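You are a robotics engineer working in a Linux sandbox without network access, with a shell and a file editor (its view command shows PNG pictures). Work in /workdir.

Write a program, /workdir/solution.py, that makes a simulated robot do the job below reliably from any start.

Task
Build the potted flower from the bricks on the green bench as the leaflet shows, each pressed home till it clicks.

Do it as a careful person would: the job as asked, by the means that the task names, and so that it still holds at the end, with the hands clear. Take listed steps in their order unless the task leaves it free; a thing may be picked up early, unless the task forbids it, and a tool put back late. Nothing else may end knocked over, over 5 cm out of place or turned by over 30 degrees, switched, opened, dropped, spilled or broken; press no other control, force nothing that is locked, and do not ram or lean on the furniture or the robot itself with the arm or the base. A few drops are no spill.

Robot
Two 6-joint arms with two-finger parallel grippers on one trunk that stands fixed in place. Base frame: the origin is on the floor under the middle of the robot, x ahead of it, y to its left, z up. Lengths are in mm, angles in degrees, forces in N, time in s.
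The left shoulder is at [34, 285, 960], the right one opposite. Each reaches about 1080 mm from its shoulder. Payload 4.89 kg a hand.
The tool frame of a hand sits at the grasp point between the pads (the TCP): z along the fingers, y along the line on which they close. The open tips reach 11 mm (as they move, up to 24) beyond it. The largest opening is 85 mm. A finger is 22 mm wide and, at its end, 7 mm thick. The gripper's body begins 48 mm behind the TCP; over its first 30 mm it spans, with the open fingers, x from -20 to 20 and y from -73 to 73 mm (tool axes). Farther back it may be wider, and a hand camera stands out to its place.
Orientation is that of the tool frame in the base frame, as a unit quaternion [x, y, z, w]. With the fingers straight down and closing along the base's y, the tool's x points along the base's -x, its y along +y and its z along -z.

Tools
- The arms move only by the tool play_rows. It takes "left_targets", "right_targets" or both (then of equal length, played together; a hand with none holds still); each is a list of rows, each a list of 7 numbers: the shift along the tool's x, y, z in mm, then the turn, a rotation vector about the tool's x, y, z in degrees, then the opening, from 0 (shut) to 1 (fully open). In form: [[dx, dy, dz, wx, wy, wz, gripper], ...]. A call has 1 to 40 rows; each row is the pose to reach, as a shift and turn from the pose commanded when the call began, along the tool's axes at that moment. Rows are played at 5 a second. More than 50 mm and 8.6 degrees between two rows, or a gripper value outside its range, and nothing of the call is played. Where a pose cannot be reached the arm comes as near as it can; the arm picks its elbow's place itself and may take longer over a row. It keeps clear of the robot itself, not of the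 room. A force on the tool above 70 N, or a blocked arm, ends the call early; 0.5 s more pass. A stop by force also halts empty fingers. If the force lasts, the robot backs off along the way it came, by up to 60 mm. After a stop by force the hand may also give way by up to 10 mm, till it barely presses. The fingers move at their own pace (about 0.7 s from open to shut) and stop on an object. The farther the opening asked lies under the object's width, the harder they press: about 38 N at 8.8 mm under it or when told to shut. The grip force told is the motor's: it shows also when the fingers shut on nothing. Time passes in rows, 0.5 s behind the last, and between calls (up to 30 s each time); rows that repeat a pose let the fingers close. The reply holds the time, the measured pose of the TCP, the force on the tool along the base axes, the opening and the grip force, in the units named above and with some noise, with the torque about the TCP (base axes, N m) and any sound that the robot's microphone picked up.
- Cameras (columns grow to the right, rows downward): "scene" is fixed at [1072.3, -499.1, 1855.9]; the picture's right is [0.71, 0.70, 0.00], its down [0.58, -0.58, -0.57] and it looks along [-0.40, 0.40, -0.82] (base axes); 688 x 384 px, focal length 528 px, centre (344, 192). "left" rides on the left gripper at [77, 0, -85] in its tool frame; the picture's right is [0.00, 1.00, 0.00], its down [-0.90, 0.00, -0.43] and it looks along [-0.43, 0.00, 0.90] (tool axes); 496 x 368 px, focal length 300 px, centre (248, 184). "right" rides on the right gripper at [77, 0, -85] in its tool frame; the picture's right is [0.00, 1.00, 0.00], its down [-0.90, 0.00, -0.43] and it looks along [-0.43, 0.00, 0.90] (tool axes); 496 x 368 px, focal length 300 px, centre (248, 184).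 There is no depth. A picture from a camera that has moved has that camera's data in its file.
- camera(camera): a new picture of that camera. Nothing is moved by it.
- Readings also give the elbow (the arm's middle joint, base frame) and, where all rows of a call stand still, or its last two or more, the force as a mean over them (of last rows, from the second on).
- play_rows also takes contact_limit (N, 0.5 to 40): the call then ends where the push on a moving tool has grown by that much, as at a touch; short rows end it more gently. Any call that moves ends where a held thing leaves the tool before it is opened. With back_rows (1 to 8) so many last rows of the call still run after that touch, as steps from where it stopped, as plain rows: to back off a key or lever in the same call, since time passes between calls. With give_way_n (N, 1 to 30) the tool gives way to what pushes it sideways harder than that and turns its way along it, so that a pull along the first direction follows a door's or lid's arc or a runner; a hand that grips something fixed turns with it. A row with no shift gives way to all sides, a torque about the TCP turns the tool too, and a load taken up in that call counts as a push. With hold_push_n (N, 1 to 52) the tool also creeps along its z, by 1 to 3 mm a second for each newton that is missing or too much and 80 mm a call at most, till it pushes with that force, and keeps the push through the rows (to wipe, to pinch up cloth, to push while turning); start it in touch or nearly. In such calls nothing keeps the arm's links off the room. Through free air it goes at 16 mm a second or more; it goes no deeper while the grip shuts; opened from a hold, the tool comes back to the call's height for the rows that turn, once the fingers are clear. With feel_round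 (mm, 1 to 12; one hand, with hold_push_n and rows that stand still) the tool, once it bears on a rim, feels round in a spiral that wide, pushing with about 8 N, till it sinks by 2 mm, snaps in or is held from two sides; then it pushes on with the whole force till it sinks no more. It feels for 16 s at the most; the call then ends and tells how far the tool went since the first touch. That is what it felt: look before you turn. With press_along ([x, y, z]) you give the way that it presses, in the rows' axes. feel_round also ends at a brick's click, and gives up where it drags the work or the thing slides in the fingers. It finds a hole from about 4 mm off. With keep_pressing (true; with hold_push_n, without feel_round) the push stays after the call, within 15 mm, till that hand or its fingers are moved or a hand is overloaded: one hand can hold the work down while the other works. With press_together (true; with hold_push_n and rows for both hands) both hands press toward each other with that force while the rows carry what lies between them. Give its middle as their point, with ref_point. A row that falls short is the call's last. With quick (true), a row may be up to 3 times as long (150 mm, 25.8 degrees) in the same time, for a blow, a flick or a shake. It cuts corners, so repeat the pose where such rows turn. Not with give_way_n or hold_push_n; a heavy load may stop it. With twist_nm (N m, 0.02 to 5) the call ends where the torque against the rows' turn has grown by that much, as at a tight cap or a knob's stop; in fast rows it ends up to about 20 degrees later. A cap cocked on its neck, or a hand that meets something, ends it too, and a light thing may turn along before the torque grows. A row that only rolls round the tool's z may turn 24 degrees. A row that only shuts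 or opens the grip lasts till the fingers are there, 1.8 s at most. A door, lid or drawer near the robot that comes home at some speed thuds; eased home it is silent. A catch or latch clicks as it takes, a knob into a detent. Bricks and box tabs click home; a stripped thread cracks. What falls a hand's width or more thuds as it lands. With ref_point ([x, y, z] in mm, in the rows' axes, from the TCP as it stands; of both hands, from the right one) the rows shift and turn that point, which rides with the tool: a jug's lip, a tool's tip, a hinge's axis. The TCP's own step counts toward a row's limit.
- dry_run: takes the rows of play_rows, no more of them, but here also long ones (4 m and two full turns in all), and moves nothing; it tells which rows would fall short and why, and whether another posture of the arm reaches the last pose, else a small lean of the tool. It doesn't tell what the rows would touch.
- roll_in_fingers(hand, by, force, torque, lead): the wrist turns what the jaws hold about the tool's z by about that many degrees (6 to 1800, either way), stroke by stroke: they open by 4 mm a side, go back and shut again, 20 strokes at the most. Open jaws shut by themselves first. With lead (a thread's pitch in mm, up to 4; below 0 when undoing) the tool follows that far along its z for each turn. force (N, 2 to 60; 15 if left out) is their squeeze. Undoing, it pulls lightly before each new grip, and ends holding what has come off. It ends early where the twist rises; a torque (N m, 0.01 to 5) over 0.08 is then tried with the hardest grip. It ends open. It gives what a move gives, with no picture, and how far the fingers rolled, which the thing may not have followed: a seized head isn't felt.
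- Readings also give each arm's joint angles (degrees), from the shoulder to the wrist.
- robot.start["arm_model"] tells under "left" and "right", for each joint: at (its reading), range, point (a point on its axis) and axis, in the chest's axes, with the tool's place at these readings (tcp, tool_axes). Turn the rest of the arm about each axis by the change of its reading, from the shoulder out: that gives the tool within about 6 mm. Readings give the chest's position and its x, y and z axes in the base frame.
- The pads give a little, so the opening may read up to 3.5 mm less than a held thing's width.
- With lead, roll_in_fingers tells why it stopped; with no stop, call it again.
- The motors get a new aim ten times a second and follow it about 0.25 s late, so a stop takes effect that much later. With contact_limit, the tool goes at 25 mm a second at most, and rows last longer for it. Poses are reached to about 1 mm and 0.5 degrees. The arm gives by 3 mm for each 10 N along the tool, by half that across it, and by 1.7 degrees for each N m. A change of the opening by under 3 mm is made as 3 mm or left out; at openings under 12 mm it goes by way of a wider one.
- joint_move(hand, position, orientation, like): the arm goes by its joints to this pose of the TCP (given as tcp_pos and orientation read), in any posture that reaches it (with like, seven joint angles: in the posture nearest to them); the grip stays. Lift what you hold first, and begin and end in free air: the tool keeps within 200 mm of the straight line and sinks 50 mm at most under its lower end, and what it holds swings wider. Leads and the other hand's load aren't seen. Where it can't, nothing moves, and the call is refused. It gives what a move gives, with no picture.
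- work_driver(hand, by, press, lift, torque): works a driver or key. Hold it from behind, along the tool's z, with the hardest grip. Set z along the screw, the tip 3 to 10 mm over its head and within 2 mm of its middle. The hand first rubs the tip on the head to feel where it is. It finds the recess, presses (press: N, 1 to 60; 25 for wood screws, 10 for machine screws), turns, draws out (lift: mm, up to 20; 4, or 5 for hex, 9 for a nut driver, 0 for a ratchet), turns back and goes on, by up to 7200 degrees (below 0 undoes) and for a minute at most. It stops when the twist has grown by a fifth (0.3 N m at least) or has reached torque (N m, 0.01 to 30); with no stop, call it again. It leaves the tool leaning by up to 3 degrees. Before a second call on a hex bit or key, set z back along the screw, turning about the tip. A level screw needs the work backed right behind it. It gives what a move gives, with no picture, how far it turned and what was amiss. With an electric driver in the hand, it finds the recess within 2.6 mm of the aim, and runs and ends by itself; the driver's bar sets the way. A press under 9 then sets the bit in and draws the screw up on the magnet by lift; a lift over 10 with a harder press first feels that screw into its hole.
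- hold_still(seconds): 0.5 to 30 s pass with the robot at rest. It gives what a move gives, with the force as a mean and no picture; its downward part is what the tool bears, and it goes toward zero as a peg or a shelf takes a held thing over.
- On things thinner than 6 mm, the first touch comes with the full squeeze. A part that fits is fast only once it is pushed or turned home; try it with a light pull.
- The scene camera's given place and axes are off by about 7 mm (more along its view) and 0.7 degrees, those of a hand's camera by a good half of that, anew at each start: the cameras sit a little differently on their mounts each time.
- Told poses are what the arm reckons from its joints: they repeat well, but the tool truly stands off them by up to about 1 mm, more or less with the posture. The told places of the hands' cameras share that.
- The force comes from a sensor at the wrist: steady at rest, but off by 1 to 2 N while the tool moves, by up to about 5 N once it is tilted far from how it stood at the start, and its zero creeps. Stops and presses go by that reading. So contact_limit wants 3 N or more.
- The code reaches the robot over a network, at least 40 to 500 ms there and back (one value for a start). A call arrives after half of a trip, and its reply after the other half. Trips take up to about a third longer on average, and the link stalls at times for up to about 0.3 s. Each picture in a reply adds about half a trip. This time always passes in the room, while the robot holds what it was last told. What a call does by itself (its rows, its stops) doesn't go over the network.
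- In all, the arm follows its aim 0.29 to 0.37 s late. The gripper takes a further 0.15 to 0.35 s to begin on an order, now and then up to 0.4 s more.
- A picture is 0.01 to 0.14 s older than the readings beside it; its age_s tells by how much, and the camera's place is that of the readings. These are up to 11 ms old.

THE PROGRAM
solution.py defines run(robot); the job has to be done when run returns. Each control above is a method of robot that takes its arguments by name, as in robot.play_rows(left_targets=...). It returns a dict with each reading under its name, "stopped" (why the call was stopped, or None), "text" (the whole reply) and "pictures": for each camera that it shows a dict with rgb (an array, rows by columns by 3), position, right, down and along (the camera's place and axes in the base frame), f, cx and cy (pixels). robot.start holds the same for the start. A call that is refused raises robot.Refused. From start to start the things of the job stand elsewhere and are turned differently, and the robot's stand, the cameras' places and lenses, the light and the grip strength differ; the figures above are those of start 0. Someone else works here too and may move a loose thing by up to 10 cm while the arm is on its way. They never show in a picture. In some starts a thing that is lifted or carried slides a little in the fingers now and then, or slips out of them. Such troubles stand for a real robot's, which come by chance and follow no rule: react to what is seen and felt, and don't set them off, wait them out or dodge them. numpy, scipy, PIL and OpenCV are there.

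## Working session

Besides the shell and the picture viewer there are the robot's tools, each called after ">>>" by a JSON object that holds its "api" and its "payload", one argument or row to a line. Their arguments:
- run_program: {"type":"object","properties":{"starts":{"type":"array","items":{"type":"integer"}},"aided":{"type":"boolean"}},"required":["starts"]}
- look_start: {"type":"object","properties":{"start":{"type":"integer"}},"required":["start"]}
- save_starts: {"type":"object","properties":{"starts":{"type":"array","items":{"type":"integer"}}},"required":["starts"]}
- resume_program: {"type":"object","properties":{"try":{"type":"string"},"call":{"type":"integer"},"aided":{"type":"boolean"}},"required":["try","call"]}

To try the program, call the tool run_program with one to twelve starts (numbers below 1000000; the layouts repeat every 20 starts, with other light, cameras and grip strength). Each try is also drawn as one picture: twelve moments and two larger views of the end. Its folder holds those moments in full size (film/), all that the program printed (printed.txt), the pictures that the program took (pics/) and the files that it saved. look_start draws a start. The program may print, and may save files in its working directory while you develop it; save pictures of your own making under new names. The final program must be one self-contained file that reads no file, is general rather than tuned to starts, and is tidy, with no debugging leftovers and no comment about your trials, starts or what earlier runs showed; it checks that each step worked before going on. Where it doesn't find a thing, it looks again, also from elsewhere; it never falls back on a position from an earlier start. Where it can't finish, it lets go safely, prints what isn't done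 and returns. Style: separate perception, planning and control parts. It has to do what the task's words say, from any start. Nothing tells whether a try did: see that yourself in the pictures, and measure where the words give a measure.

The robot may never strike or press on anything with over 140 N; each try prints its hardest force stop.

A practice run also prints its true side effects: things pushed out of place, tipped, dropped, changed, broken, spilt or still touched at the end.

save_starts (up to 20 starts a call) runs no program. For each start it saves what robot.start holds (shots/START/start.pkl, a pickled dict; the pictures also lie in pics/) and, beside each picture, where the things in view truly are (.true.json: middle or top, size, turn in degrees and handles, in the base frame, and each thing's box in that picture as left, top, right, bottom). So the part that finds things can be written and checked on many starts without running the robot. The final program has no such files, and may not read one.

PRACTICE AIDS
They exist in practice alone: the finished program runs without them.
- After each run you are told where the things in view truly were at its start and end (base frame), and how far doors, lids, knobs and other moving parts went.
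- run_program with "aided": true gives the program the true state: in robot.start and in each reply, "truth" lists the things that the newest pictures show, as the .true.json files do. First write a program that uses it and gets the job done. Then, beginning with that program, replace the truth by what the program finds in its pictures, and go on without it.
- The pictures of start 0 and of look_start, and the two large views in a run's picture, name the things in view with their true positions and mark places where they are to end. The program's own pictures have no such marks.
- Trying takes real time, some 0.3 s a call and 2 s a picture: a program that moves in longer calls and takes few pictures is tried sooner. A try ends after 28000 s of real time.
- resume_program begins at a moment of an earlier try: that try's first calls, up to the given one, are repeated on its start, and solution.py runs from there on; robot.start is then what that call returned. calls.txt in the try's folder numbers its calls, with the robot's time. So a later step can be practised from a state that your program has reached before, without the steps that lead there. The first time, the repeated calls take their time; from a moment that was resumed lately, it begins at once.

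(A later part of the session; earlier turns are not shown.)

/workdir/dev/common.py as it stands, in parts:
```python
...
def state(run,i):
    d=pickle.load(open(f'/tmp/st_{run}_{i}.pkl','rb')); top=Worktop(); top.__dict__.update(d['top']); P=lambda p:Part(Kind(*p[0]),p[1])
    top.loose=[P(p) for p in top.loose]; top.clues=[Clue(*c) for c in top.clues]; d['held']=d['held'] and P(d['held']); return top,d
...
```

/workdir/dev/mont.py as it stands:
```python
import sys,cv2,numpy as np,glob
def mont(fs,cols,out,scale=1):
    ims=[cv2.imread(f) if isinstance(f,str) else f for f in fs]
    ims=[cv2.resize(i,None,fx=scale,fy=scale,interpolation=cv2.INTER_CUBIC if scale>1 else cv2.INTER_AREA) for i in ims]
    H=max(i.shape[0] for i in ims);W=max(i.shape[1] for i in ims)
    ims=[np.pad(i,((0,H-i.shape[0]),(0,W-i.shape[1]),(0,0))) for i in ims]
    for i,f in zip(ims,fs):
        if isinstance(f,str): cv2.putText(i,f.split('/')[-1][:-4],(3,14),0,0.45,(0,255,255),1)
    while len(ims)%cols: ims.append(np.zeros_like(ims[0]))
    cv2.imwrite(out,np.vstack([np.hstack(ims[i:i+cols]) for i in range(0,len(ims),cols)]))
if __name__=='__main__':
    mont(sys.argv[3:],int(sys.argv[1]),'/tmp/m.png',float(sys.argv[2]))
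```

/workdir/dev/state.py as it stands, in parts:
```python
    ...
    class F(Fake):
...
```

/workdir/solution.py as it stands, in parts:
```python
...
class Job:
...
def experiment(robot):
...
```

```bash
cd /workdir && cat src/d_control.py
```

```text
# ======================================================================================================
# Control
# ======================================================================================================

TOUCH, PRYING_PUSH = 5.0, 6.0
PUSHES, SPLAY = (8, 14, 21, 30), 0.04
HOME_WITHIN, MOST_SLIDE = 1.8, 5.0


class Hand:
    """One arm. Every move is reckoned from the measured pose, so errors do not add up."""

    def __init__(self, robot, side):
        self.robot, self.side = robot, side
        self.reading = robot.start
        self.asked_opening = FULL_OPENING
        self.camera_fix = None
        self.click_heights, self.has_heard_pop = [], False

    @property
    def pose(self):
        tool = pose(self.reading[f"{self.side}_tcp_pos"])
        tool[:3, :3] = Rotation.from_quat(self.reading[f"{self.side}_orientation"]).as_matrix()
        return tool

    @property
    def height(self):
        return self.pose[2, 3]

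    @property
    def opening(self):
        return self.reading[f"{self.side}_width"]

    def note(self, reply):
        self.reading, heard = reply, str(reply.get("heard", ""))
        self.has_heard_pop |= "pop" in heard
        if "click" in heard:
            self.click_heights.append(self.height)
        return reply

    def view(self):
        return View(self.robot.camera(camera=self.side)["pictures"][self.side], self.camera_fix, self.opening)

    def as_seen_in(self, view, tool):
        """The pose to ask for so that the tool stands as planned against the things in a view just taken."""
        return self.pose @ inverse(view.tool) @ tool

    def play(self, tools, opening=None, **options):
        """Plays one row for each pose; tells why the call was stopped, or None."""
        if opening is not None:
            self.asked_opening = float(np.clip(opening, 0, FULL_OPENING))
        steps = inverse(self.pose) @ np.array(tools)
        turns = Rotation.from_matrix(steps[:, :3, :3]).as_rotvec(degrees=True)
        rows = np.c_[steps[:, :3, 3], turns, np.full(len(steps), self.asked_opening / FULL_OPENING)].round(4)
        try:
            return self.note(self.robot.play_rows(**{f"{self.side}_targets": rows.tolist()}, **options))["stopped"]
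        except self.robot.Refused as refusal:
            raise Trouble(f"a move was refused ({refusal})") from refusal

    def follow(self, tools, opening=None, within=3.0):
        """Goes through free air and comes to rest at the last pose."""
        goal, tools = tools[-1], list(tools)
        for _ in range(2):
            while tools:
                start = self.pose
                count = next((i for i, tool in enumerate(tools) if i == 38 or turn_between(start, tool) > 160),
                             len(tools))
                leg, tools = tools[:count], tools[count:]
                stopped = self.play(leg + [leg[-1]] * 2, opening)
                if stopped:
                    raise Trouble(f"the {self.side} arm was {stopped.split(';')[0]}")
                if distance(self.pose, leg[-1]) > 8 or turn_between(self.pose, leg[-1]) > 4:
                    raise Trouble(f"the {self.side} arm fell short of its goal")
            if distance(self.pose, goal) <= within and turn_between(self.pose, goal) < 1:
                return
            tools = glide(self.side, self.pose, goal)

    def move(self, goal, opening=None, within=3.0):
        self.follow(glide(self.side, self.pose, goal, 25.0), opening, within)

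    def rise(self, height):
        self.move(shifted(self.pose, (0, 0, height)))

    def feel(self, goal, limit=TOUCH):
        """Goes slowly toward the goal; tells whether a touch ended the move."""
        return bool(self.play(glide(self.side, self.pose, goal, 3.0), contact_limit=limit))

    def set_fingers(self, opening):
        self.play([self.pose] * 3, opening)

    def push(self, force, before):
        """Changes the push. The arm splays outward under it, so the aim is drawn in by as much."""
        inward = -SPLAY * (force - before) * outward_at(self.side, self.pose)
        self.play([shifted(self.pose, inward)] * 6, hold_push_n=force)

    def pry(self, tools):
        """Leans through these poses under a light push, then lifts a little and comes back upright."""
        self.play(tools, hold_push_n=PRYING_PUSH, press_along=(-self.pose[2, :3]).tolist())
        count = 1 + min(range(len(tools)), key=lambda index: turn_between(tools[index], self.pose))
        lift = (0, 0, max(0.0, self.height - tools[count - 1][2, 3]) + STUD_HEIGHT + 6)
        self.play([shifted(tool, lift) for tool in [tools[count - 1], *tools[:count][::-3], tools[0], tools[0]]])

    def has_clicked_at(self, height):
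        """Other things in the room click too, so only a click at the depth of the seat counts."""
        return any(heard_at < height + HOME_WITHIN for heard_at in self.click_heights)

    def press_home(self, seat_height, least, most):
        """Pushes harder step by step till it has clicked, and eases off; False if the part slid in the fingers."""
        for before, force in pairwise((0, *PUSHES)):
            self.push(force, before)
            has_slid = self.height < seat_height - MOST_SLIDE
            if has_slid or force >= most or force >= least and self.has_clicked_at(seat_height):
                break
        self.push(1, force)
        return not has_slid

    def rest(self, seconds):
        self.note(self.robot.hold_still(seconds=seconds))
```

```bash
cd /workdir && cat src/e_job.py
```

```text
# ======================================================================================================
# The job
# ======================================================================================================

HOVER, TEST_LIFTS, MOST_PROUD = STUD_HEIGHT + 1.6, (7.0, 13.0), 2.5
WELL_AIMED, ON_BEVELS, MOST_HOPS = 0.5, STUD_HEIGHT - 1.1, 4
NUDGES = [(0, 0), (0, 0), (0.9, 0), (-0.9, 0), (0, 0.9), (0, -0.9), (1.8, 0), (-1.8, 0)]
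SHARP_ENOUGH = 1.4
MOST_LOOKS, MOST_TROUBLES, MOST_ROUNDS = 12, 14, 40
CLICKED, SLID, NEITHER = range(3)


class Job:
    def __init__(self, robot):
        self.robot = robot
        self.top = Worktop()
        self.hands = {side: Hand(robot, side) for side in ARM_FOOT}
        self.hand = self.hands[BUILDER]
        self.held, self.held_is_seen = None, False
        self.held_width, self.held_opening = 0.0, 0.0
        self.early_pictures = []
        self.failed_grasps = []
        self.search_is_due, self.may_press = False, False

    # Moving and looking

    @property
    def room(self):
        return Room(self.top, self.hand.side)

    def route(self, goal, opening=None):
        return self.room.route(self.hand.pose, goal, max(self.hand.opening, opening or 0), self.held)

    def travel(self, goal, opening=None):
        way = self.route(goal, opening)
        if way is None:
            raise Trouble("there is no clear way to the next place")
        self.hand.follow(way, opening)

    def switch_to(self, side):
        if side != self.hand.side:
            self.travel(PARKING[self.hand.side])
            self.hand = self.hands[side]

    def look(self):
        view, in_hand = self.hand.view(), []
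        if self.held:
            found = held_pose(view, self.held)
            self.held_is_seen = found is not None
            self.held = Part(self.held.kind, found) if self.held_is_seen else self.held
            in_hand = moved([self.held], view.tool)
        self.top.take_in(view, in_hand)
        if self.early_pictures is not None:
            self.early_pictures.append((view.picture, view.opening))
        return view

    def look_from(self, tools):
        """Looks from the first of these poses that the builder can go to with room to spare; None if there is none."""
        self.switch_to(BUILDER)
        opening = None if self.held else FULL_OPENING
        for tool in tools[self.room.gap(tools, FULL_OPENING, self.held) > 15][:15]:
            way = self.route(tool, opening)
            if way:
                self.hand.follow(way, opening)
                return self.look()
        return None

    def overview(self):
        return View(self.robot.camera(camera="scene")["pictures"]["scene"])

    def examine(self, clue):
        """Looks closely, and from several sides if need be, at something that may be a missing part."""
        top, spot, eyes, outlines = self.top, clue.spot, [], []
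        while len(eyes) < 4 and len(outlines) < 3:
            view = self.look_from(close_ups(spot, self.hand.pose, eyes))
            if view is None or clue.colour not in [kind.colour for kind in top.missing()]:
                return
            eyes.append(view.camera[:3, 3])
            outline = top.outline_near(view, clue.colour, spot)
            if outline:
                outlines.append(outline)
                spot = meeting_point(outlines, top.spot_behind(view, outline.middle))
            elif not outlines:
                return
        if len(outlines) > 1:
            top.add_stray(outlines, clue.colour, spot)

    def search(self, is_found, lowest=0.0, clues_after=MOST_LOOKS):
        """Looks from one place after another till the test holds; tells whether it came to hold."""
        top, visited, examined = self.top, [], []
        for count in range(MOST_LOOKS):
            if is_found():
                return True
            wanted = [kind.colour for kind in top.missing()]
            clues = [clue for clue in top.clues if clue.colour in wanted and not any(
                clue.colour == old.colour and np.linalg.norm(clue.spot - old.spot) < 40 for old in examined)]
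            if clues and count >= clues_after:
                examined.append(clues[-1])
                top.clues = [clue for clue in top.clues if clue is not clues[-1]]
                self.examine(clues[-1])
                continue
            if len(visited) in (4, 8) and not self.held:
                self.switch_to(BUILDER)
                if self.route(PARKING[BUILDER]):
                    self.travel(PARKING[BUILDER])
                top.take_overview(self.overview())
            view = self.look_from(vantages(top, self.hand.pose, visited, lowest))
            if view is None:
                break
            visited.append(view.tool)
        return is_found()

    # Getting ready

    def prepare(self):
        top = self.top
        for hand in self.hands.values():
            hand.rise(max(0.0, top.height + ABOVE_LEAFLET + 90 - hand.height))
            hand.follow(glide(hand.side, hand.pose, PARKING[hand.side]), FULL_OPENING)
        overview = self.overview()
        top.note_bench(overview)
        if not self.search(lambda: self.place_leaflet(overview, 0.5 if len(self.early_pictures) < 4 else 0.25),
                           ABOVE_LEAFLET):
            print("The leaflet is nowhere in sight.")
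        top.take_overview(overview)
        if not any(self.attempt(self.calibrate_camera) for _ in range(4)):
            raise Trouble("the base plate could not be seen well enough")
        top.loose, top.clues, top.looked[:] = [], [], 0
        for view in self.early_views():
            top.take_in(view)
        self.attempt(lambda: self.search(lambda: not top.missing(), clues_after=3))
        if self.place_leaflet(overview, 0.25):
            if max(leaflet_share(view, top.leaflet) for view in self.early_views()) > 0.15:
                top.leaflet_margin = np.array([20.0, 7.0, 10.0])
        self.early_pictures = None
        orient_base(top)

    def early_views(self):
        return (View(picture, self.hand.camera_fix, opening) for picture, opening in self.early_pictures)

    def place_leaflet(self, overview, least_share):
        leaflet, share = find_leaflet([overview, *self.early_views()], self.top.height)
        if share > least_share:
            self.top.leaflet = leaflet
        return share > least_share

    def calibrate_camera(self):
        """Feels the bench's height, and learns from close views of the base plate how the camera sits."""
        top, hand, views = self.top, self.hand, []
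        if self.search(lambda: top.base is not None):
            for tool in calibration_poses(top):
                if self.route(tool, FULL_OPENING):
                    self.travel(tool, FULL_OPENING)
                    views.append(self.look())
            self.feel_bench()
            hand.camera_fix = calibrate(views, top.base)
        if hand.camera_fix is None:
            top.base, top.looked[:] = None, 0
            raise Trouble("the base plate does not show clearly")

    def feel_bench(self):
        """Touches one free spot after another till the two lowest agree on the bench's height."""
        top, hand, tried, heights = self.top, self.hand, [], []
        for spot in free_spots(top, 50, top.base[:3, 3])[:300]:
            tool = tool_pose(spot + (0, 0, tip_reach(0)), facing_yaw(BUILDER, spot))
            above = shifted(tool, (0, 0, LOOK_HEIGHT))
            if (len(tried) < 5 and all(np.linalg.norm(spot - other) > 60 for other in tried)
                    and self.room.gap_from_above([tool], 0)[0] > 15 and self.route(above)):
                tried.append(spot)
                self.travel(above, 0)
                if hand.feel(shifted(tool, (0, 0, -LIFT))):
                    heights = sorted([*heights, hand.height - tip_reach(hand.opening)])[:2]
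                hand.move(above)
                print("   bench", spot, np.round(heights, 1))  # DEBUG
                if len(heights) == 2 and np.ptp(heights) < 2:
                    return top.set_height(np.mean(heights))
        raise Trouble("the bench's height could not be felt")

    # Taking parts and setting them down

    def pick(self, planned):
        """Takes a part, after a last look at it from close by."""
        self.switch_to(planned.side)
        top, hand, kind = self.top, self.hand, planned.part.kind
        self.failed_grasps.append(planned.tool)
        self.travel(shifted(planned.tool, (0, 0, LOOK_HEIGHT)), planned.opening)
        view = self.look()
        grasp = regrasp(top, planned)
        if grasp is None:
            top.doubt(planned.part)
            raise Trouble(f"the {kind} is not as it was")
        top.loose.remove(grasp.part)
        top.add_clue(kind.colour, grasp.part.middle)
        self.lower_fingers(grasp, hand.as_seen_in(view, grasp.tool))
        hand.set_fingers(0)
        if not grasp.width - 4 < hand.opening < grasp.breadth + 3:
            hand.set_fingers(grasp.opening)
            raise Trouble(f"the fingers did not close on the {kind}")
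        self.held, self.held_width, self.held_opening = as_held(grasp), max(grasp.width, hand.opening), hand.opening
        if is_on_plant(top, grasp.part) and not self.comes_off_plant():
            self.let_go()
            self.may_press = True
            raise Trouble(f"the {kind} sticks to the plant")
        self.failed_grasps.pop()
        top.clues.pop()
        hand.rise(LIFT)

    def lower_fingers(self, grasp, tool):
        """Brings the open fingers down beside a part; for a low grip they feel for the bench."""
        hand = self.hand
        hand.move(shifted(tool, (0, 0, 24)), within=0.8)
        if fingertip_height(grasp.tool, grasp.width) < self.top.height + 2:
            lengthening = (tip_reach(grasp.width) - tip_reach(hand.opening)) * -tool[2, 2]
            expected = tool[2, 3] - lengthening - (fingertip_height(grasp.tool, grasp.width) - self.top.height)
            if not hand.feel(shifted(tool, (0, 0, -7 - lengthening))) or abs(hand.height - expected) > 3.5:
                raise Trouble(f"the fingers did not reach the bench beside the {grasp.part.kind}")
            hand.move(shifted(tool, (0, 0, hand.height - expected)), within=0.4)
        elif hand.feel(tool):
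            raise Trouble(f"a finger met something on the way down to the {grasp.part.kind}")

    def check_hold(self):
        if self.hand.opening < self.held_opening - 2.5:
            raise Trouble(f"the fingers have lost their hold on the {self.held.kind}")

    def sticks_to_plant(self):
        """Raises the held part bit by bit; if the plant comes along, sets both down again."""
        hand, start, views = self.hand, self.hand.pose, [self.hand.view()]
        for height in TEST_LIFTS:
            hand.rise(height)
            views.append(hand.view())
            if plant_came_along(*views[-2:], self.top, self.held):
                hand.feel(shifted(start, (0, 0, -LIFT - 5)))
                return True
        return False

    def comes_off_plant(self):
        """Lifts the held part off the plant; one that has caught on the wrong studs is pried off."""
        top, hand = self.top, self.hand
        if not self.sticks_to_plant():
            return True
        if lies_in_slot(top, moved([self.held], hand.pose)[0]):
            return False
        print(f"Prying the {self.held.kind} off the plant.")
        hand.pry(prying_poses(top, hand.side, hand.pose, self.held, self.held_width))
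        return not self.sticks_to_plant()

    def let_go(self):
        self.hand.set_fingers(self.held_width + OPENING_SPARE)
        self.held = None

    def leave_part(self):
        """Lets go of the held part where it is, and looks how it has come to lie."""
        part = moved([self.held], self.hand.pose)[0]
        self.let_go()
        self.top.hint(part.middle, 80)
        self.top.add_clue(part.kind.colour, part.middle)
        self.search_is_due = True
        self.hand.rise(LOOK_HEIGHT)
        self.look()

    def find_landing(self):
        """The nearest place to set the held part down, with its studs as near to upright as the arm allows."""
        hand, held = self.hand, self.held
        for tilt, _ in [*righting_tilts(held), (0, 0)]:
            for tool in islice(landings(self.top, hand.side, held, self.held_width, hand.pose, tilt), 30):
                if self.route(shifted(tool, (0, 0, LIFT))):
                    return tool
        raise Trouble(f"there is no place to put the {held.kind} down")

    def set_down(self, tool):
        """Sets the held part down on the bench with the tool about at this pose, or elsewhere if it is not free."""
        top, hand = self.top, self.hand
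        for is_last in (False, False, True):
            spot = np.append(carry(tool, self.held.middle)[:2], top.height)
            self.travel(shifted(tool, (0, 0, LIFT)))
            self.look()
            tool = landing(self.held, self.held_width, spot, *yaw_and_tilt(tool))
            if is_last or self.room.gap_from_above([tool], self.held_width + OPENING_SPARE, self.held, 0)[0] > 1:
                hand.feel(shifted(tool, (0, 0, -8)))
                self.check_hold()
                if is_last or hand.height < tool[2, 3] + 4.5:
                    break
                hand.rise(LIFT)
            top.cluttered |= cells_near(spot, 25)
            tool = self.find_landing()
        self.leave_part()

    # Setting parts in

    def aim(self):
        """Brings the held part over its slot and looks; gives the tool's pose with the part pressed home."""
        top, hand = self.top, self.hand
        for _ in range(5):
            options = seatings(top, top.built, self.held, self.held_width)
            if not options:
                raise Trouble(f"the {self.held.kind} cannot be set in as it is held")
            turn, tool, _ = min(options, key=lambda option: awkwardness(*option[1:])
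                                + turn_between(hand.pose, option[1]) / 150)
            self.travel(shifted(tool, (0, 0, LIFT)))
            view = self.look()
            if not self.held_is_seen or not is_held_square(self.held):
                raise Trouble(f"the {self.held.kind} has slid in the fingers")
            if top.plant_is_fresh:
                seated = seat_pose(view, top, moved([self.held], view.tool)) @ turn @ inverse(self.held.pose)
                if distance(seated, tool) < 8 and turn_between(seated, tool) < 5:
                    return hand.as_seen_in(view, seated)
            elif not self.search(lambda: top.plant_is_fresh):
                break
        raise Trouble("the plant cannot be made out")

    def lower_onto_studs(self, seated):
        """Comes down beside any neighbour, closes up to it, and feels for the studs till it rests squarely on them."""
        hand, aside = self.hand, neighbour_clearance(self.top)
        hand.move(shifted(seated, aside + (0, 0, LIFT)))
        if hand.feel(shifted(seated, aside + (0, 0, HOVER))):
            raise Trouble(f"the {self.held.kind} met something above its slot")
        for _ in range(MOST_HOPS):
            hand.move(shifted(seated, (0, 0, HOVER)), within=0.25)
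            if not hand.feel(shifted(seated, (0, 0, -2)), 4):
                raise Trouble(f"the {self.held.kind} did not meet the studs")
            miss = (hand.pose - seated)[:3, 3]
            print(f"   touch {miss.round(1)}")  # DEBUG
            if np.hypot(*miss[:2]) < WELL_AIMED or miss[2] < ON_BEVELS:
                break
        self.check_hold()

    def press_in(self, seated):
        """One try at pressing the held part home; tells whether it clicked, slid in the fingers, or did neither."""
        hand = self.hand
        hand.click_heights = []
        self.lower_onto_studs(seated)
        print(f"   first {hand.height - seated[2, 3]:.1f}")  # DEBUG
        for _ in range(2):
            if not hand.press_home(seated[2, 3], *push_range(self.top.built)):
                print(f"   slid {hand.height - seated[2, 3]:.1f} {np.round(np.array(hand.click_heights) - seated[2, 3], 1)}")  # DEBUG
                return SLID
            print(f"   end {hand.height - seated[2, 3]:.1f} {np.round(np.array(hand.click_heights) - seated[2, 3], 1)}")  # DEBUG
            if hand.has_clicked_at(seated[2, 3]):
                return CLICKED
        return NEITHER

    def set_in(self):
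        """Presses the held part home in the next slot; one that slides or sticks is left there for the fingertips."""
        self.may_press = True
        for nudge in NUDGES:
            seated = self.aim() @ pose((*nudge, 0))
            outcome = self.press_in(seated)
            if outcome == CLICKED:
                self.let_go()
                self.hand.move(shifted(seated, (0, 0, LOOK_HEIGHT)))
                return self.count_in(MOST_PROUD)
            has_sunk = self.hand.height < seated[2, 3] + HOME_WITHIN
            if outcome == SLID or self.sticks_to_plant():
                return self.leave_part()
            if has_sunk:
                raise Trouble(f"the {self.held.kind} has slid in the fingers")
            self.hand.move(shifted(seated, (0, 0, LIFT)))
        raise Trouble(f"the {self.held.kind} does not find the studs")

    def press_with_fingertips(self, number):
        """Presses on top of a slot's part, and feels whether it has gone down all the way."""
        self.switch_to(BUILDER)
        hand = self.hand
        hand.click_heights, tools = [], pressing_poses(self.top, number, hand.pose)
        self.travel(shifted(tools[0], (0, 0, LIFT)), 0)
        for tool in tools:
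            hand.move(shifted(tool, (0, 0, hand.height - tool[2, 3])))
            if hand.feel(shifted(tool, (0, 0, -3))) and hand.height < tool[2, 3] + 2 * STUD_HEIGHT:
                hand.press_home(tool[2, 3], *push_range(number))
            is_down = abs(hand.height - tool[2, 3]) < HOME_WITHIN
            print(f"   fingertips {hand.height - tool[2, 3]:.1f} {np.round(np.array(hand.click_heights) - tool[2, 3], 1)}")  # DEBUG
            hand.rise(12)
            if is_down and hand.has_clicked_at(tool[2, 3]):
                break
        hand.move(shifted(tools[0], (0, 0, LOOK_HEIGHT)), FULL_OPENING)
        if not is_down:
            self.look()
            raise Trouble(f"the {SLOTS[number].kind} does not go home")

    def count_in(self, most_proud):
        """Counts the next slot as filled, unless views of the plant show it empty or its part standing too high."""
        top, number, slot, eyes, denials = self.top, self.top.built, SLOTS[self.top.built], [], 0
        top.built += 1
        view = self.look()
        while view and denials < 2:
            part, match = part_in_slot(view, top.base, number)
            print("   confirm", top.plant_is_fresh, np.round(match, 2), (part.pose - top.plant[-1].pose)[2, 3].round(1))  # DEBUG
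            if top.plant_is_fresh and is_borne_out(match):
                if part.pose[2, 3] < top.plant[-1].pose[2, 3] + most_proud:
                    break
                top.built -= 1
                top.loose.append(part)
                raise Trouble(f"the {slot.kind} stands too high")
            denials += top.plant_is_fresh and match.edges < 0.55
            eyes.append(view.camera[:3, 3])
            view = len(eyes) < 3 and self.look_from(close_ups(part.middle, self.hand.pose, eyes))
        if denials > 1:
            top.hint(top.base[:3, 3], 130)
            top.built -= 1
            raise Trouble(f"the {slot.kind} is not in its slot")
        print(f"Step {slot.step}: the {slot.kind} is pressed home.")

    # The order of work

    def transfer(self, parts):
        """Brings one of these parts, or one in their way, to where the builder can take it; False if it cannot."""
        plan = best_transfer(self.top, parts, {**PARKING, self.hand.side: self.hand.pose}, self.failed_grasps)
        if plan:
            print(f"Moving the {plan.grasp.part.kind} to where it is easier to take.")
            print("  ", round(plan.cost, 1), plan.grasp.side, tuple(plan.grasp.style), plan.grasp.part.middle.round(), plan.grasp.part.pose[:3, 2].round(2), plan.landing[:3, 3].round(), np.round(yaw_and_tilt(plan.landing)))  # DEBUG
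            self.pick(plan.grasp)
            self.set_down(plan.landing)
        return plan is not None

    def tidy(self):
        """Deals with a part that lies awkwardly, while the plant is not yet in the way; False if there is none."""
        awkward = [part for part in self.top.loose if not is_handy(self.top, part, part)]
        if self.transfer(awkward):
            return True
        for part in awkward:
            if part.blur > SHARP_ENOUGH:
                part.blur = SHARP_ENOUGH
                self.look_from(close_ups(part.middle, self.hand.pose, []))
                return True
        return False

    def fetch(self, candidates):
        """Sets one of these parts in the next slot or, if none can be taken for that, brings one to hand."""
        top = self.top
        options = [(cost + discredit(grasp, self.failed_grasps), grasp) for part in candidates
                   for cost, grasp in direct_grasps(top, part, top.built, top.parts(part))]
        if options:
            self.pick(min(options, key=itemgetter(0))[1])
            self.set_in()
        elif not self.transfer(candidates):
            for part in candidates:
                top.doubt(part)
            top.looked *= 0.5
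            top.caution *= 0.6
            raise Trouble(f"no {(candidates or [SLOTS[top.built]])[0].kind} can be taken")

    def advance(self, may_tidy):
        """Does the next useful thing; whatever lies loose on the plant comes first."""
        top, kind = self.top, SLOTS[self.top.built].kind
        if self.search_is_due or not any(part.kind == kind for part in top.loose):
            self.search(lambda: not top.missing(), clues_after=0)
            self.search_is_due = False
        strays = [part for part in top.loose if is_on_plant(top, part)]
        unpressed = [part for part in strays if self.may_press and lies_in_slot(top, part)]
        if unpressed:
            self.may_press = False
            self.press_with_fingertips(top.built)
            top.loose.remove(unpressed[0])
            self.count_in(np.inf)
        elif strays or not (may_tidy and self.tidy()):
            self.fetch(strays or [part for part in top.loose if part.kind == kind])

    def recover(self):
        """Leaves the hand empty and in free air."""
        top, hand = self.top, self.hand
        hand.rest(1.0)
        if self.held and hand.opening < self.held_width - 9:
            print(f"The {self.held.kind} has slipped out of the fingers.")
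            print("  ", hand.pose[:3, 3].round())  # DEBUG
            top.hint(hand.pose[:3, 3], 150)
            self.held = None
        if self.held:
            self.held_opening = hand.opening
            self.look()
            if is_on_plant(top, moved([self.held], hand.pose)[0]) and self.sticks_to_plant():
                self.leave_part()
        if self.room.gap([hand.pose], hand.opening, self.held, 0)[0] < 20 or hand.height < top.height + 120:
            hand.rise(LIFT)
        if self.held:
            self.set_down(self.find_landing())

    def attempt(self, step):
        """Runs a step and tells whether it went without trouble; after trouble it clears up as far as it can."""
        for is_first, action in ((True, step), (False, self.recover), (False, self.recover), (False, self.recover)):
            try:
                action()
                return is_first
            except SETBACKS as trouble:
                print(f"Trouble: {trouble}.")
                if not isinstance(trouble, Trouble): print("CRASH", __import__("traceback").format_exc())  # DEBUG
                self.search_is_due = True
        if self.held:
            raise Trouble(f"the {self.held.kind} cannot be put down")
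        return False

    def build(self):
        top = self.top
        self.prepare()
        while top.built < len(SLOTS):
            built, troubles, top.caution = top.built, 0, 1.0
            for count in range(MOST_ROUNDS):
                may_tidy = troubles < MOST_TROUBLES / 2 and count < MOST_ROUNDS / 2
                troubles += not self.attempt(lambda: self.advance(may_tidy))
                if top.built != built or troubles == MOST_TROUBLES:
                    break
            if top.built == built:
                raise Trouble(f"the {SLOTS[built].kind} of step {SLOTS[built].step} could not be set in")
        if self.hands[BUILDER].has_heard_pop:
            print("A joint may have sprung, so the flower gets a last press from the top.")
            self.press_with_fingertips(len(SLOTS) - 1)

    def withdraw(self):
        """Lets go of anything still held, as low as it will go, and takes the arm out of the way."""
        hand = self.hand
        if self.held:
            hand.feel(shifted(hand.pose, (0, 0, max(-115.0, self.top.height - hand.height))))
            self.let_go()
            hand.rise(LOOK_HEIGHT)
        self.travel(PARKING[hand.side])


def run(robot):
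    job = Job(robot)
    try:
        job.build()
        print("The potted flower is built.")
    except SETBACKS as trouble:
        if not isinstance(trouble, Trouble): print("CRASH", __import__("traceback").format_exc())  # DEBUG
        left = ", ".join(f"{slot.kind} (step {slot.step})" for slot in SLOTS[job.top.built:])
        print(f"Not finished: {trouble}. Still to be set in: {left}.")
    try:
        job.withdraw()
    except SETBACKS as trouble:
        print(f"The arm could not be parked: {trouble}.")
```

```bash
cd /workdir && cp -r src src_bak_0650 && cat dev/common.py dev/state.py dev/x_drop.py dev/make.sh dev/show2.py && ls runs | tail -30
```

```text
import pickle,json,sys,time,os
for _f in ('a_model','b_see','b_see2','b_see3','c_plan','d_control','e_job'):
    exec(compile(open(f'/workdir/src/{_f}.py').read(),f'/workdir/src/{_f}.py','exec'))
from mont import mont
np.set_printoptions(suppress=True,precision=2,linewidth=200)
NAMES={'blue base plate':BASE,'orange two-by-four brick':POT,'black two-by-four building plate':SOIL,'green two-by-two brick':STEM,'green two-by-six building plate':LEAVES,'red two-by-four brick':LONG_PETAL,'red two-by-two brick':SHORT_PETAL,'yellow two-by-two brick':HEART,'white two-by-two building tile':CAP}
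def parts_of(truth): return [Part(NAMES[t['name']],level_pose(*t['centre'][:2],t['foot_top_z'][0],t['yaw'])) for t in truth if t['name'] in NAMES]
PAL=np.uint8([(255,0,255),(150,190,160),(128,128,128),(255,255,255),(0,0,0),(0,0,220),(0,128,255),(0,230,230),(0,120,0),(220,60,0)])
def lab(v):
    im=PAL[v.labels].copy(); im[~v.open_field]//=2; return im
def draw(v,groups,k=2,others=()):
    im=cv2.resize(np.uint8(v.rgb[...,::-1]),None,fx=k,fy=k,interpolation=cv2.INTER_CUBIC)
    for g in groups:
        p,_,_=visible_edges(v,g,[o for o in others if o not in g]); u=v.project(p); u=u[v.look_up(v.open_field,u)]
        for x,y in (u*k).astype(int): im[y:y+1,x:x+1]=(255,255,0)
    return im
def state(run,i):
    d=pickle.load(open(f'/tmp/st_{run}_{i}.pkl','rb')); top=Worktop(); top.__dict__.update(d['top']); P=lambda p:Part(Kind(*p[0]),p[1])
    top.loose=[P(p) for p in top.loose]; top.clues=[Clue(*c) for c in top.clues]; d['held']=d['held'] and P(d['held']); return top,d
def view_of(L,i,fix=None):
    j=i; side=L['calls'][i][1]['camera']
    while L['calls'][j][0]=='camera': j-=1
    return View(L['calls'][i][2]['pictures'][side],fix,L['calls'][j][2][side+'_width'])
"""state.py RUN STOP... : replays a run with its own source and pickles the worktop at those calls to /tmp/st_RUN_STOP.pkl"""
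import sys,os; sys.path.insert(0,'/workdir/dev')
from replay import *
def dump(job,path):
    t=job.top; P=lambda p:(tuple(p.kind),p.pose)
    d={k:v for k,v in t.__dict__.items() if k not in('loose','fresh','clues')}
    d.update(loose=[P(p) for p in t.loose],clues=[tuple(c) for c in t.clues])
    pickle.dump(dict(top=d,held=job.held and P(job.held),width=job.held_width,hand=job.hand.pose,side=job.hand.side,opening=job.hand.opening,fix=job.hands['right'].camera_fix,failed=job.failed_grasps),open(path,'wb'))
if __name__=='__main__':
    run=sys.argv[1]; stops=sorted(map(int,sys.argv[2:])); L=load(run); m=module(run,f'/workdir/runs/{run}/solution.py'); m.print=lambda *a:None
    class F(Fake):
        def __getattr__(s,n):
            if s.i in stops: dump(job,f'/tmp/st_{run}_{s.i}.pkl')
            return Fake.__getattr__(s,n)
    job=m.Job(F(L,stops[-1]))
    try: job.build()
    except Diverged as e: print(e)

# ---- development logger: deliberate drops
def experiment(robot):
    dice=np.random.default_rng(int(abs(sum(robot.start['left_tcp_pos'])+sum(robot.start['right_tcp_pos'])+float(np.sum(robot.start['pictures']['scene']['position'])))*100))
    due=set(dice.choice(15,4,replace=False).tolist()); print('   drops',sorted(due))
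    old=Job.aim
    def aim(self):
        top,hand=self.top,self.hand
        if top.built in due:
            due.remove(top.built)
            opts=seatings(top,top.built,self.held,self.held_width)
            if opts:
                turn,tool,_=min(opts,key=lambda o:awkwardness(*o[1:])+turn_between(hand.pose,o[1])/150)
                goal=shifted(tool,(0,0,LIFT)); way=self.route(goal)
                if way:
                    start=hand.pose; back=dice.choice([0,8,20,35,55,90]); 
                    path=[start]+[t for a,b in pairwise([start]+way) for t in glide(hand.side,a,b,3.0)]
                    k=max(i for i,t in enumerate(path) if i==0 or distance(t,goal)>=back)
                    self.travel(path[k]); w=hand.opening
                    hand.set_fingers(w+8); hand.set_fingers(0)
                    raise Trouble(f'DROPPED {self.held.kind} slot {top.built} back {back}')
        return old(self)
    Job.aim=aim
    _run(robot)
#!/bin/bash
cd /workdir; cat src/a_model.py src/b_see.py src/b_see2.py src/b_see3.py src/c_plan.py src/d_control.py src/e_job.py "$@" > solution.py; python3 -c "import ast;ast.parse(open('solution.py').read())"; wc -l solution.py
"""show2.py cols scale RUN:i,j,k RUN:i ... -> /tmp/m.png"""
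import sys,cv2,numpy as np
sys.path.insert(0,'/workdir/dev')
from log import load
from mont import mont
ims=[]
for a in sys.argv[3:]:
    run,idx=a.split(':'); L=load(run)
    for i in map(int,idx.split(',')):
        while L['calls'][i][0]!='camera' or 'scene' in L['calls'][i][2]['pictures']: i+=1
        p=list(L['calls'][i][2]['pictures'].values())[0]; im=np.ascontiguousarray(np.uint8(p['rgb'])[...,::-1]); cv2.putText(im,f'{run[-2:]}:{i}',(3,18),0,0.7,(0,255,255),2); ims.append(im)
mont(ims,int(sys.argv[1]),'/tmp/m.png',float(sys.argv[2]))
014_start13
014_start19
014_start31
014_start7
015_start13
015_start3
015_start4
015_start6
015_start7
015_start8
016_start10
016_start12
016_start13
016_start14
016_start4
016_start9
017_start15
017_start16
017_start18
017_start21
017_start28
017_start32
018_start16
019_start16
020_start22
020_start23
020_start25
020_start26
020_start29
020_start30
```

```bash
cd /workdir && cat dev/replay.py dev/log.py dev/audit.py dev/wrap.py
```

```text
"""replay(run, source=None): runs a solution against a logged run as long as the calls agree."""
import sys,pickle,glob,time,numpy as np
sys.path.insert(0,'/workdir/dev')
from log import load,line
class Diverged(BaseException): pass
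class Fake:
    class Refused(Exception): pass
    def __init__(s,L,stop=None): s.start=L['start']; s.calls=L['calls']; s.i=0; s.stop=stop
    def __getattr__(s,n):
        def g(**kw):
            if s.i>=len(s.calls) or s.i==s.stop: raise Diverged(f'end at {s.i}')
            name,k,r=s.calls[s.i]
            if name!=n or set(k)!=set(kw): raise Diverged(f'call {s.i}: {n} {list(kw)} vs {name} {list(k)}')
            for key in k:
                if 'targets' in key and np.abs(np.array(k[key][-1])-kw[key][-1]).max()>3: raise Diverged(f'call {s.i}: {kw[key][-1]} vs {k[key][-1]}')
            s.i+=1
            if 'refused' in r: raise s.Refused(r['refused'])
            return r
        return g
def module(run,source=None):
    path=source or glob.glob(f'/workdir/runs/{run}*/solution.py')[0]
    code=open(path).read().split('# ---- development logger')[0]
    import types; m=types.ModuleType('sol'); sys.modules['sol']=m; exec(compile(code,path,'exec'),m.__dict__); return m
import sys,pickle,glob,numpy as np
from scipy.spatial.transform import Rotation as R
np.set_printoptions(suppress=True,precision=1,linewidth=200)
def load(run):
    f=open(sorted(glob.glob(f'/workdir/runs/{run}*/calls.pkl'),key=len)[0] if not run.startswith('/') else run,'rb'); s=pickle.load(f)
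    if 'calls' in s: return s
    calls=[]
    try:
        while True: calls.append(pickle.load(f))
    except (EOFError,pickle.UnpicklingError): pass
    return dict(start=s,calls=calls)
def yt(q):
    M=R.from_quat(q).as_matrix(); return round(np.degrees(np.arctan2(M[1,1],M[0,1]))-90),round(np.degrees(np.arctan2(M[2,0],-M[2,2])))
def line(i,c):
    n,kw,r=c
    if 'refused' in r: return f'{i} {n} REFUSED {r["refused"][:200]}'
    if n=='camera': return f'{i} camera {kw["camera"]}'
    side='left' if 'left_targets' in kw or kw.get('hand')=='left' else 'right'
    rows=kw.get(side+'_targets',[[0]*7])
    o={k:v for k,v in kw.items() if 'targets' not in k}
    if side+'_tcp_pos' not in r: return f'{i} {n} {r.get("text")[:300]}'
    return f"{i} t{r['time_s']:.0f} {n[:4]} {side[0]} n{len(rows)} g{rows[-1][6]*85:.0f} {o or ''} p{np.array(r[side+'_tcp_pos'])} {yt(r[side+'_orientation'])} F{np.array(r[side+'_contact_force'])} w{r[side+'_width']} {r.get('heard') or ''} {(r['stopped'] or '')[:70]}"
if __name__=='__main__':
    L=load(sys.argv[1]); a=int(sys.argv[2]) if len(sys.argv)>2 else 0; b=int(sys.argv[3]) if len(sys.argv)>3 else 10**6
    for i,c in enumerate(L['calls']):
        if a<=i<b: print(line(i,c))
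import sys; sys.path.insert(0,'/workdir/dev')
from log import load,line
import glob,collections,numpy as np,re
for run in sorted(r for a in sys.argv[1:] for r in glob.glob(f'/workdir/runs/{a}*')):
    name=run.split('/')[-1]; L=load(name); row=[]; s=''; sounds=[]
    for i,c in enumerate(L['calls']):
        h=str(c[2].get('heard'))
        if 'pop' in h or 'thud' in h: sounds.append((i,h))
        if c[1].get('hold_push_n')==1 and L['calls'][i-1][1].get('hold_push_n'):
            r=L['calls'][i-1][2]; f=np.array(r['right_contact_force'])-np.array(c[2]['right_contact_force']); o=np.array(r['right_tcp_pos'][:2])-(60,-420); o/=np.linalg.norm(o)
            row.append(round(f[:2]@o))
        if c[0]=='camera' and c[2].get('truth'):
            T=c[2]['truth']; b=[t for t in T if 'base' in t['name']]
            if b:
                on=[t for t in T if np.hypot(t['centre'][0]-b[0]['centre'][0],t['centre'][1]-b[0]['centre'][1])<45]
                s=''.join(str(min(9,t['tilt'])) for t in sorted(on,key=lambda t:t['centre'][2]))
    log=open(run+'/log.txt').read()
    print(name,'lat',' '.join(map(str,row)),'tilt',s,sounds,'noclick',len(re.findall(r'end \S+ \[\]',log)),'tips',log.count('fingertips'),'slid',log.count('   slid'),'moves',log.count('Moving'),'!!!' in log and 'LEANT' or '','CRASH' in log and 'CRASH' or '')

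# ---- development logger (not part of the final program)
import pickle as _pickle, time as _time, traceback as _tb, resource as _res, builtins as _b
_run=run
class _Proxy:
    def __init__(s,r):
        s._r=r; s.start=r.start; s.Refused=r.Refused; s.n=0; s.pics=0; s.f=open('calls.pkl','wb'); _pickle.dump(r.start,s.f)
    def __getattr__(s,n):
        f=getattr(s._r,n)
        def g(**kw):
            s.n+=1; s.pics+=n=='camera'
            try: r=f(**kw)
            except Exception as e:
                _pickle.dump((n,kw,{'refused':str(e)}),s.f); raise
            _pickle.dump((n,kw,r),s.f); s.f.flush()
            if 'leant' in r.get('text',''): print('!!!',[l for l in r['text'].split('\n') if 'leant' in l])
            return r
        return g
def run(robot):
    global print
    p=_Proxy(robot); log=open('log.txt','w'); t=_time.time(); short=[]
    def print(*a):
        s=' '.join(map(str,a)); log.write(f'{p.n} {s}\n'); log.flush()
        if not s.startswith(('  ','Step','Moving')): short.append(f'{p.n} {s[:110]}')
    try: globals().get('experiment',_run)(p)
    except Exception: print('CRASH',_tb.format_exc()[-100:]); log.write(_tb.format_exc())
    finally:
        p.f.close(); log.close()
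        _b.print('\n'.join(short[-4:]))
        _b.print(f'{len(short)} notes, {p.n} calls, {p.pics} pics, cpu {_time.process_time():.0f}s, real {_time.time()-t:.0f}s, rss {_res.getrusage(0).ru_maxrss//1024}MB')
```

```bash
cd /workdir && for r in 020_start23 020_start25 020_start26 020_start29 020_start22 020_start30; do echo == $r; grep -v '^[0-9]*    ' runs/$r/log.txt | cut -c1-110 | awk '!/Step/' | head -40; done
```

```text
== 020_start23
55 Moving the green 2x2 brick to where it is easier to take.
69 Moving the black 2x4 plate to where it is easier to take.
84 Moving the orange 2x4 brick to where it is easier to take.
96 Moving the red 2x2 brick to where it is easier to take.
115 Trouble: the fingers did not close on the orange 2x4 brick.
221 Trouble: DROPPED black 2x4 plate slot 4 back 8.
222 The black 2x4 plate has slipped out of the fingers.
245 Moving the black 2x4 plate to where it is easier to take.
317 Trouble: DROPPED green 2x2 brick slot 6 back 8.
318 The green 2x2 brick has slipped out of the fingers.
359 Trouble: the green 2x2 brick met something above its slot.
393 Moving the green 2x2 brick to where it is easier to take.
462 Trouble: DROPPED green 2x2 brick slot 8 back 0.
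463 The green 2x2 brick has slipped out of the fingers.
491 Trouble: no green 2x2 brick can be taken.
521 Trouble: no green 2x2 brick can be taken.
546 Trouble: no green 2x2 brick can be taken.
576 Trouble: no green 2x2 brick can be taken.
606 Trouble: no green 2x2 brick can be taken.
636 Trouble: no green 2x2 brick can be taken.
649 Trouble: no green 2x2 brick can be taken.
658 Trouble: no green 2x2 brick can be taken.
693 Trouble: no green 2x2 brick can be taken.
722 Trouble: no green 2x2 brick can be taken.
752 Trouble: no green 2x2 brick can be taken.
782 Trouble: no green 2x2 brick can be taken.
816 Trouble: no green 2x2 brick can be taken.
817 Not finished: the green 2x2 brick of step 7 could not be set in. Still to be set in: green 2x2 brick (step
== 020_start25
33 Moving the green 2x2 brick to where it is easier to take.
47 Moving the red 2x4 brick to where it is easier to take.
61 Moving the white 2x2 tile to where it is easier to take.
106 Trouble: DROPPED orange 2x4 brick slot 1 back 20.
107 The orange 2x4 brick has slipped out of the fingers.
147 Trouble: the orange 2x4 brick met something above its slot.
199 Trouble: the orange 2x4 brick met something above its slot.
249 Trouble: the orange 2x4 brick met something above its slot.
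299 Trouble: the orange 2x4 brick met something above its slot.
350 Trouble: the orange 2x4 brick met something above its slot.
402 Trouble: the orange 2x4 brick met something above its slot.
454 Trouble: the orange 2x4 brick met something above its slot.
511 Trouble: the orange 2x4 brick met something above its slot.
568 Trouble: the orange 2x4 brick met something above its slot.
589 Moving the orange 2x4 brick to where it is easier to take.
707 Trouble: DROPPED black 2x4 plate slot 5 back 20.
708 The black 2x4 plate has slipped out of the fingers.
730 Moving the red 2x4 brick to where it is easier to take.
742 Moving the red 2x2 brick to where it is easier to take.
754 Moving the green 2x6 plate to where it is easier to take.
768 Trouble: no black 2x4 plate can be taken.
787 Trouble: the black 2x4 plate is not as it was.
809 Trouble: the black 2x4 plate is not as it was.
828 Trouble: the black 2x4 plate is not as it was.
845 Trouble: no black 2x4 plate can be taken.
855 Moving the black 2x4 plate to where it is easier to take.
857 Trouble: the black 2x4 plate is not as it was.
866 Trouble: no black 2x4 plate can be taken.
876 Moving the black 2x4 plate to where it is easier to take.
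885 Trouble: the right arm was stopped in row 5 (right hand): the held thing left the tool.
886 The black 2x4 plate has slipped out of the fingers.
931 Trouble: DROPPED green 2x2 brick slot 6 back 55.
932 The green 2x2 brick has slipped out of the fingers.
941 Moving the red 2x2 brick to where it is easier to take.
954 Moving the green 2x2 brick to where it is easier to take.
1143 Trouble: DROPPED white 2x2 tile slot 14 back 35.
1144 The white 2x2 tile has slipped out of the fingers.
1151 Moving the white 2x2 tile to where it is easier to take.
1193 A joint may have sprung, so the flower gets a last press from the top.
1202 The potted flower is built.
== 020_start26
30 Moving the orange 2x4 brick to where it is easier to take.
42 Moving the green 2x2 brick to where it is easier to take.
57 Moving the red 2x4 brick to where it is easier to take.
59 Trouble: the red 2x4 brick is not as it was.
61 Moving the red 2x4 brick to where it is easier to take.
86 Trouble: DROPPED orange 2x4 brick slot 0 back 0.
87 The orange 2x4 brick has slipped out of the fingers.
129 Trouble: the orange 2x4 brick does not go home.
131 Moving the orange 2x4 brick to where it is easier to take.
133 Trouble: the orange 2x4 brick is not as it was.
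143 Moving the orange 2x4 brick to where it is easier to take.
145 Trouble: the orange 2x4 brick is not as it was.
153 Moving the orange 2x4 brick to where it is easier to take.
278 Trouble: DROPPED black 2x4 plate slot 4 back 8.
279 The black 2x4 plate has slipped out of the fingers.
322 Trouble: the black 2x4 plate met something above its slot.
378 Trouble: the black 2x4 plate met something above its slot.
437 Trouble: the black 2x4 plate met something above its slot.
496 Trouble: the black 2x4 plate met something above its slot.
554 Trouble: the black 2x4 plate met something above its slot.
607 Trouble: the black 2x4 plate does not go home.
608 Moving the black 2x4 plate to where it is easier to take.
796 Trouble: DROPPED green 2x2 brick slot 8 back 35.
797 The green 2x2 brick has slipped out of the fingers.
918 Trouble: DROPPED red 2x2 brick slot 12 back 20.
919 The red 2x2 brick has slipped out of the fingers.
921 Moving the red 2x2 brick to where it is easier to take.
923 Trouble: the red 2x2 brick is not as it was.
927 Moving the red 2x2 brick to where it is easier to take.
929 Trouble: the red 2x2 brick is not as it was.
933 Moving the red 2x2 brick to where it is easier to take.
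935 Trouble: the red 2x2 brick is not as it was.
939 Moving the red 2x2 brick to where it is easier to take.
941 Trouble: the red 2x2 brick is not as it was.
945 Moving the red 2x2 brick to where it is easier to take.
948 Trouble: the red 2x2 brick is not as it was.
952 Moving the red 2x2 brick to where it is easier to take.
954 Trouble: the red 2x2 brick is not as it was.
958 Moving the red 2x2 brick to where it is easier to take.
961 Trouble: the red 2x2 brick is not as it was.
== 020_start29
36 Moving the orange 2x4 brick to where it is easier to take.
50 Moving the red 2x4 brick to where it is easier to take.
74 Trouble: DROPPED orange 2x4 brick slot 0 back 8.
75 The orange 2x4 brick has slipped out of the fingers.
118 Trouble: the orange 2x4 brick met something above its slot.
129 Trouble: the fingers have lost their hold on the orange 2x4 brick.
130 The orange 2x4 brick has slipped out of the fingers.
171 Trouble: the orange 2x4 brick met something above its slot.
196 Moving the orange 2x4 brick to where it is easier to take.
386 Trouble: DROPPED green 2x6 plate slot 7 back 8.
387 The green 2x6 plate has slipped out of the fingers.
402 Trouble: no green 2x6 plate can be taken.
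414 Moving the green 2x6 plate to where it is easier to take.
416 Trouble: the green 2x6 plate is not as it was.
425 Trouble: no green 2x6 plate can be taken.
433 Trouble: no green 2x6 plate can be taken.
471 Trouble: no green 2x6 plate can be taken.
517 Trouble: no green 2x6 plate can be taken.
555 Trouble: no green 2x6 plate can be taken.
566 Trouble: no green 2x6 plate can be taken.
592 Trouble: no green 2x6 plate can be taken.
630 Trouble: no green 2x6 plate can be taken.
665 Trouble: no green 2x6 plate can be taken.
692 Moving the green 2x6 plate to where it is easier to take.
695 Trouble: the green 2x6 plate is not as it was.
702 Moving the green 2x6 plate to where it is easier to take.
711 Prying the green 2x6 plate off the plant.
718 Trouble: the green 2x6 plate sticks to the plant.
720 Not finished: the green 2x6 plate of step 6 could not be set in. Still to be set in: green 2x6 plate (step
== 020_start22
43 Moving the red 2x4 brick to where it is easier to take.
55 Moving the orange 2x4 brick to where it is easier to take.
67 Moving the black 2x4 plate to where it is easier to take.
81 Moving the white 2x2 tile to where it is easier to take.
97 Moving the red 2x4 brick to where it is easier to take.
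112 Moving the green 2x2 brick to where it is easier to take.
127 Moving the orange 2x4 brick to where it is easier to take.
172 Trouble: DROPPED orange 2x4 brick slot 1 back 8.
173 The orange 2x4 brick has slipped out of the fingers.
275 Trouble: DROPPED black 2x4 plate slot 5 back 90.
276 The black 2x4 plate has slipped out of the fingers.
279 Moving the black 2x4 plate to where it is easier to take.
431 Trouble: DROPPED red 2x4 brick slot 9 back 20.
432 The red 2x4 brick has slipped out of the fingers.
440 Moving the red 2x4 brick to where it is easier to take.
461 Moving the red 2x2 brick to where it is easier to take.
473 Moving the red 2x2 brick to where it is easier to take.
486 Moving the red 2x2 brick to where it is easier to take.
498 Moving the red 2x2 brick to where it is easier to take.
510 Moving the red 2x2 brick to where it is easier to take.
522 Moving the red 2x2 brick to where it is easier to take.
535 Moving the red 2x2 brick to where it is easier to take.
548 Moving the red 2x2 brick to where it is easier to take.
561 Moving the red 2x2 brick to where it is easier to take.
573 Moving the red 2x2 brick to where it is easier to take.
585 Moving the red 2x2 brick to where it is easier to take.
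597 Moving the red 2x2 brick to where it is easier to take.
609 Moving the red 2x2 brick to where it is easier to take.
621 Moving the red 2x2 brick to where it is easier to take.
633 Moving the red 2x2 brick to where it is easier to take.
647 Moving the red 2x2 brick to where it is easier to take.
659 Moving the red 2x2 brick to where it is easier to take.
671 Moving the red 2x2 brick to where it is easier to take.
706 Moving the red 2x2 brick to where it is easier to take.
718 Moving the red 2x2 brick to where it is easier to take.
731 Moving the red 2x2 brick to where it is easier to take.
744 Moving the red 2x2 brick to where it is easier to take.
756 Moving the red 2x2 brick to where it is easier to take.
768 Moving the red 2x2 brick to where it is easier to take.
782 Moving the red 2x2 brick to where it is easier to take.
== 020_start30
38 Moving the white 2x2 tile to where it is easier to take.
53 Moving the red 2x4 brick to where it is easier to take.
68 Moving the green 2x2 brick to where it is easier to take.
81 Moving the orange 2x4 brick to where it is easier to take.
125 Trouble: DROPPED orange 2x4 brick slot 1 back 0.
126 The orange 2x4 brick has slipped out of the fingers.
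176 Trouble: DROPPED orange 2x4 brick slot 3 back 55.
177 The orange 2x4 brick has slipped out of the fingers.
178 Trouble: the right arm was stopped in row 4 (right hand): the held thing left the tool.
189 Moving the orange 2x4 brick to where it is easier to take.
283 Trouble: DROPPED green 2x2 brick slot 6 back 90.
284 The green 2x2 brick has slipped out of the fingers.
295 Moving the red 2x4 brick to where it is easier to take.
336 Trouble: the fingers did not close on the green 2x6 plate.
411 Trouble: DROPPED yellow 2x2 brick slot 10 back 90.
412 The yellow 2x2 brick has slipped out of the fingers.
535 The potted flower is built.
```

```bash
cd /workdir && ls /tmp/st_020* 2>/dev/null; nproc; free -g | head -2
```

```text
2
               total        used        free      shared  buff/cache   available
Mem:               3           0           2           0           1           3
```

```bash
cd /workdir && export OMP_NUM_THREADS=1 && (python3 dev/state.py 020_start23 319 464 > /tmp/a.txt 2>&1; python3 dev/state.py 020_start29 76 388 >> /tmp/a.txt 2>&1; python3 dev/state.py 020_start22 461 974 >> /tmp/a.txt 2>&1 ) & (cd /workdir; export OMP_NUM_THREADS=1; python3 dev/state.py 020_start25 108 709 > /tmp/b.txt 2>&1; python3 dev/state.py 020_start26 88 280 920 >> /tmp/b.txt 2>&1) ; wait; cat /tmp/a.txt /tmp/b.txt; ls /tmp/st_020*
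```

```text
call 218: [-80.2147, 198.3842, -42.715, 0.3228, 0.169, 10.4979, 0.0] vs [-76.8724, 190.1182, -40.9352, 0.322, 0.1616, 10.1886, 0.0]
call 71: [282.9633, -164.4501, -7.108, 0.1154, 0.1214, -3.2134, 0.0] vs [275.1032, -159.882, -6.9105, 0.1125, 0.1181, -3.1214, 0.0]
call 169: [91.6296, 129.7582, -6.2599, -0.0213, 0.3664, -55.0835, 0.0] vs [91.6129, 129.7517, -15.2653, 0.043, 0.3329, -55.0834, 0.0]
call 103: [210.6527, 3.974, -7.7615, -0.0195, 0.4536, -77.5735, 0.0] vs [188.7667, 3.5612, -6.9551, -0.0086, 0.4153, -69.3676, 0.0]
call 84: camera ['camera'] vs play_rows ['right_targets']ls: cannot access '/tmp/st_020*': No such file or directory
```

```bash
cd /workdir && python3 - <<'E'
import re
s=open('dev/state.py').read()
s=s.replace("    job=m.Job(F(L,stops[-1]))\n","    f=F(L,stops[-1]); code=open(f'/workdir/runs/{run}/solution.py').read()\n    if 'deliberate drops' in code:\n        m._run=lambda r:None; exec(code.split('# ---- development logger: deliberate drops')[1],m.__dict__); m.experiment(f)\n    job=m.Job(f)\n")
open('dev/state.py','w').write(s)
E
export OMP_NUM_THREADS=1 && (python3 dev/state.py 020_start23 319 464 > /tmp/a.txt 2>&1; python3 dev/state.py 020_start29 76 388 >> /tmp/a.txt 2>&1; python3 dev/state.py 020_start22 461 974 >> /tmp/a.txt 2>&1 ) & (cd /workdir; export OMP_NUM_THREADS=1; python3 dev/state.py 020_start25 108 709 > /tmp/b.txt 2>&1; python3 dev/state.py 020_start26 88 280 920 >> /tmp/b.txt 2>&1) ; wait; cat /tmp/a.txt /tmp/b.txt; ls /tmp/st_020*
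```

```text
end at 464
end at 388
end at 974
end at 709
end at 920
/tmp/st_020_start22_461.pkl
/tmp/st_020_start22_974.pkl
/tmp/st_020_start23_319.pkl
/tmp/st_020_start23_464.pkl
/tmp/st_020_start25_108.pkl
/tmp/st_020_start25_709.pkl
/tmp/st_020_start26_280.pkl
/tmp/st_020_start26_88.pkl
/tmp/st_020_start26_920.pkl
/tmp/st_020_start29_388.pkl
/tmp/st_020_start29_76.pkl
```

```bash
cd /workdir && python3 dev/show2.py 4 0.8 020_start23:319,322,464,466 020_start25:108,111,709,712 020_start26:88,91,280,283 020_start29:76,79,388,391 && cp /tmp/m.png /tmp/m1.png
```

```text
(no output)
```

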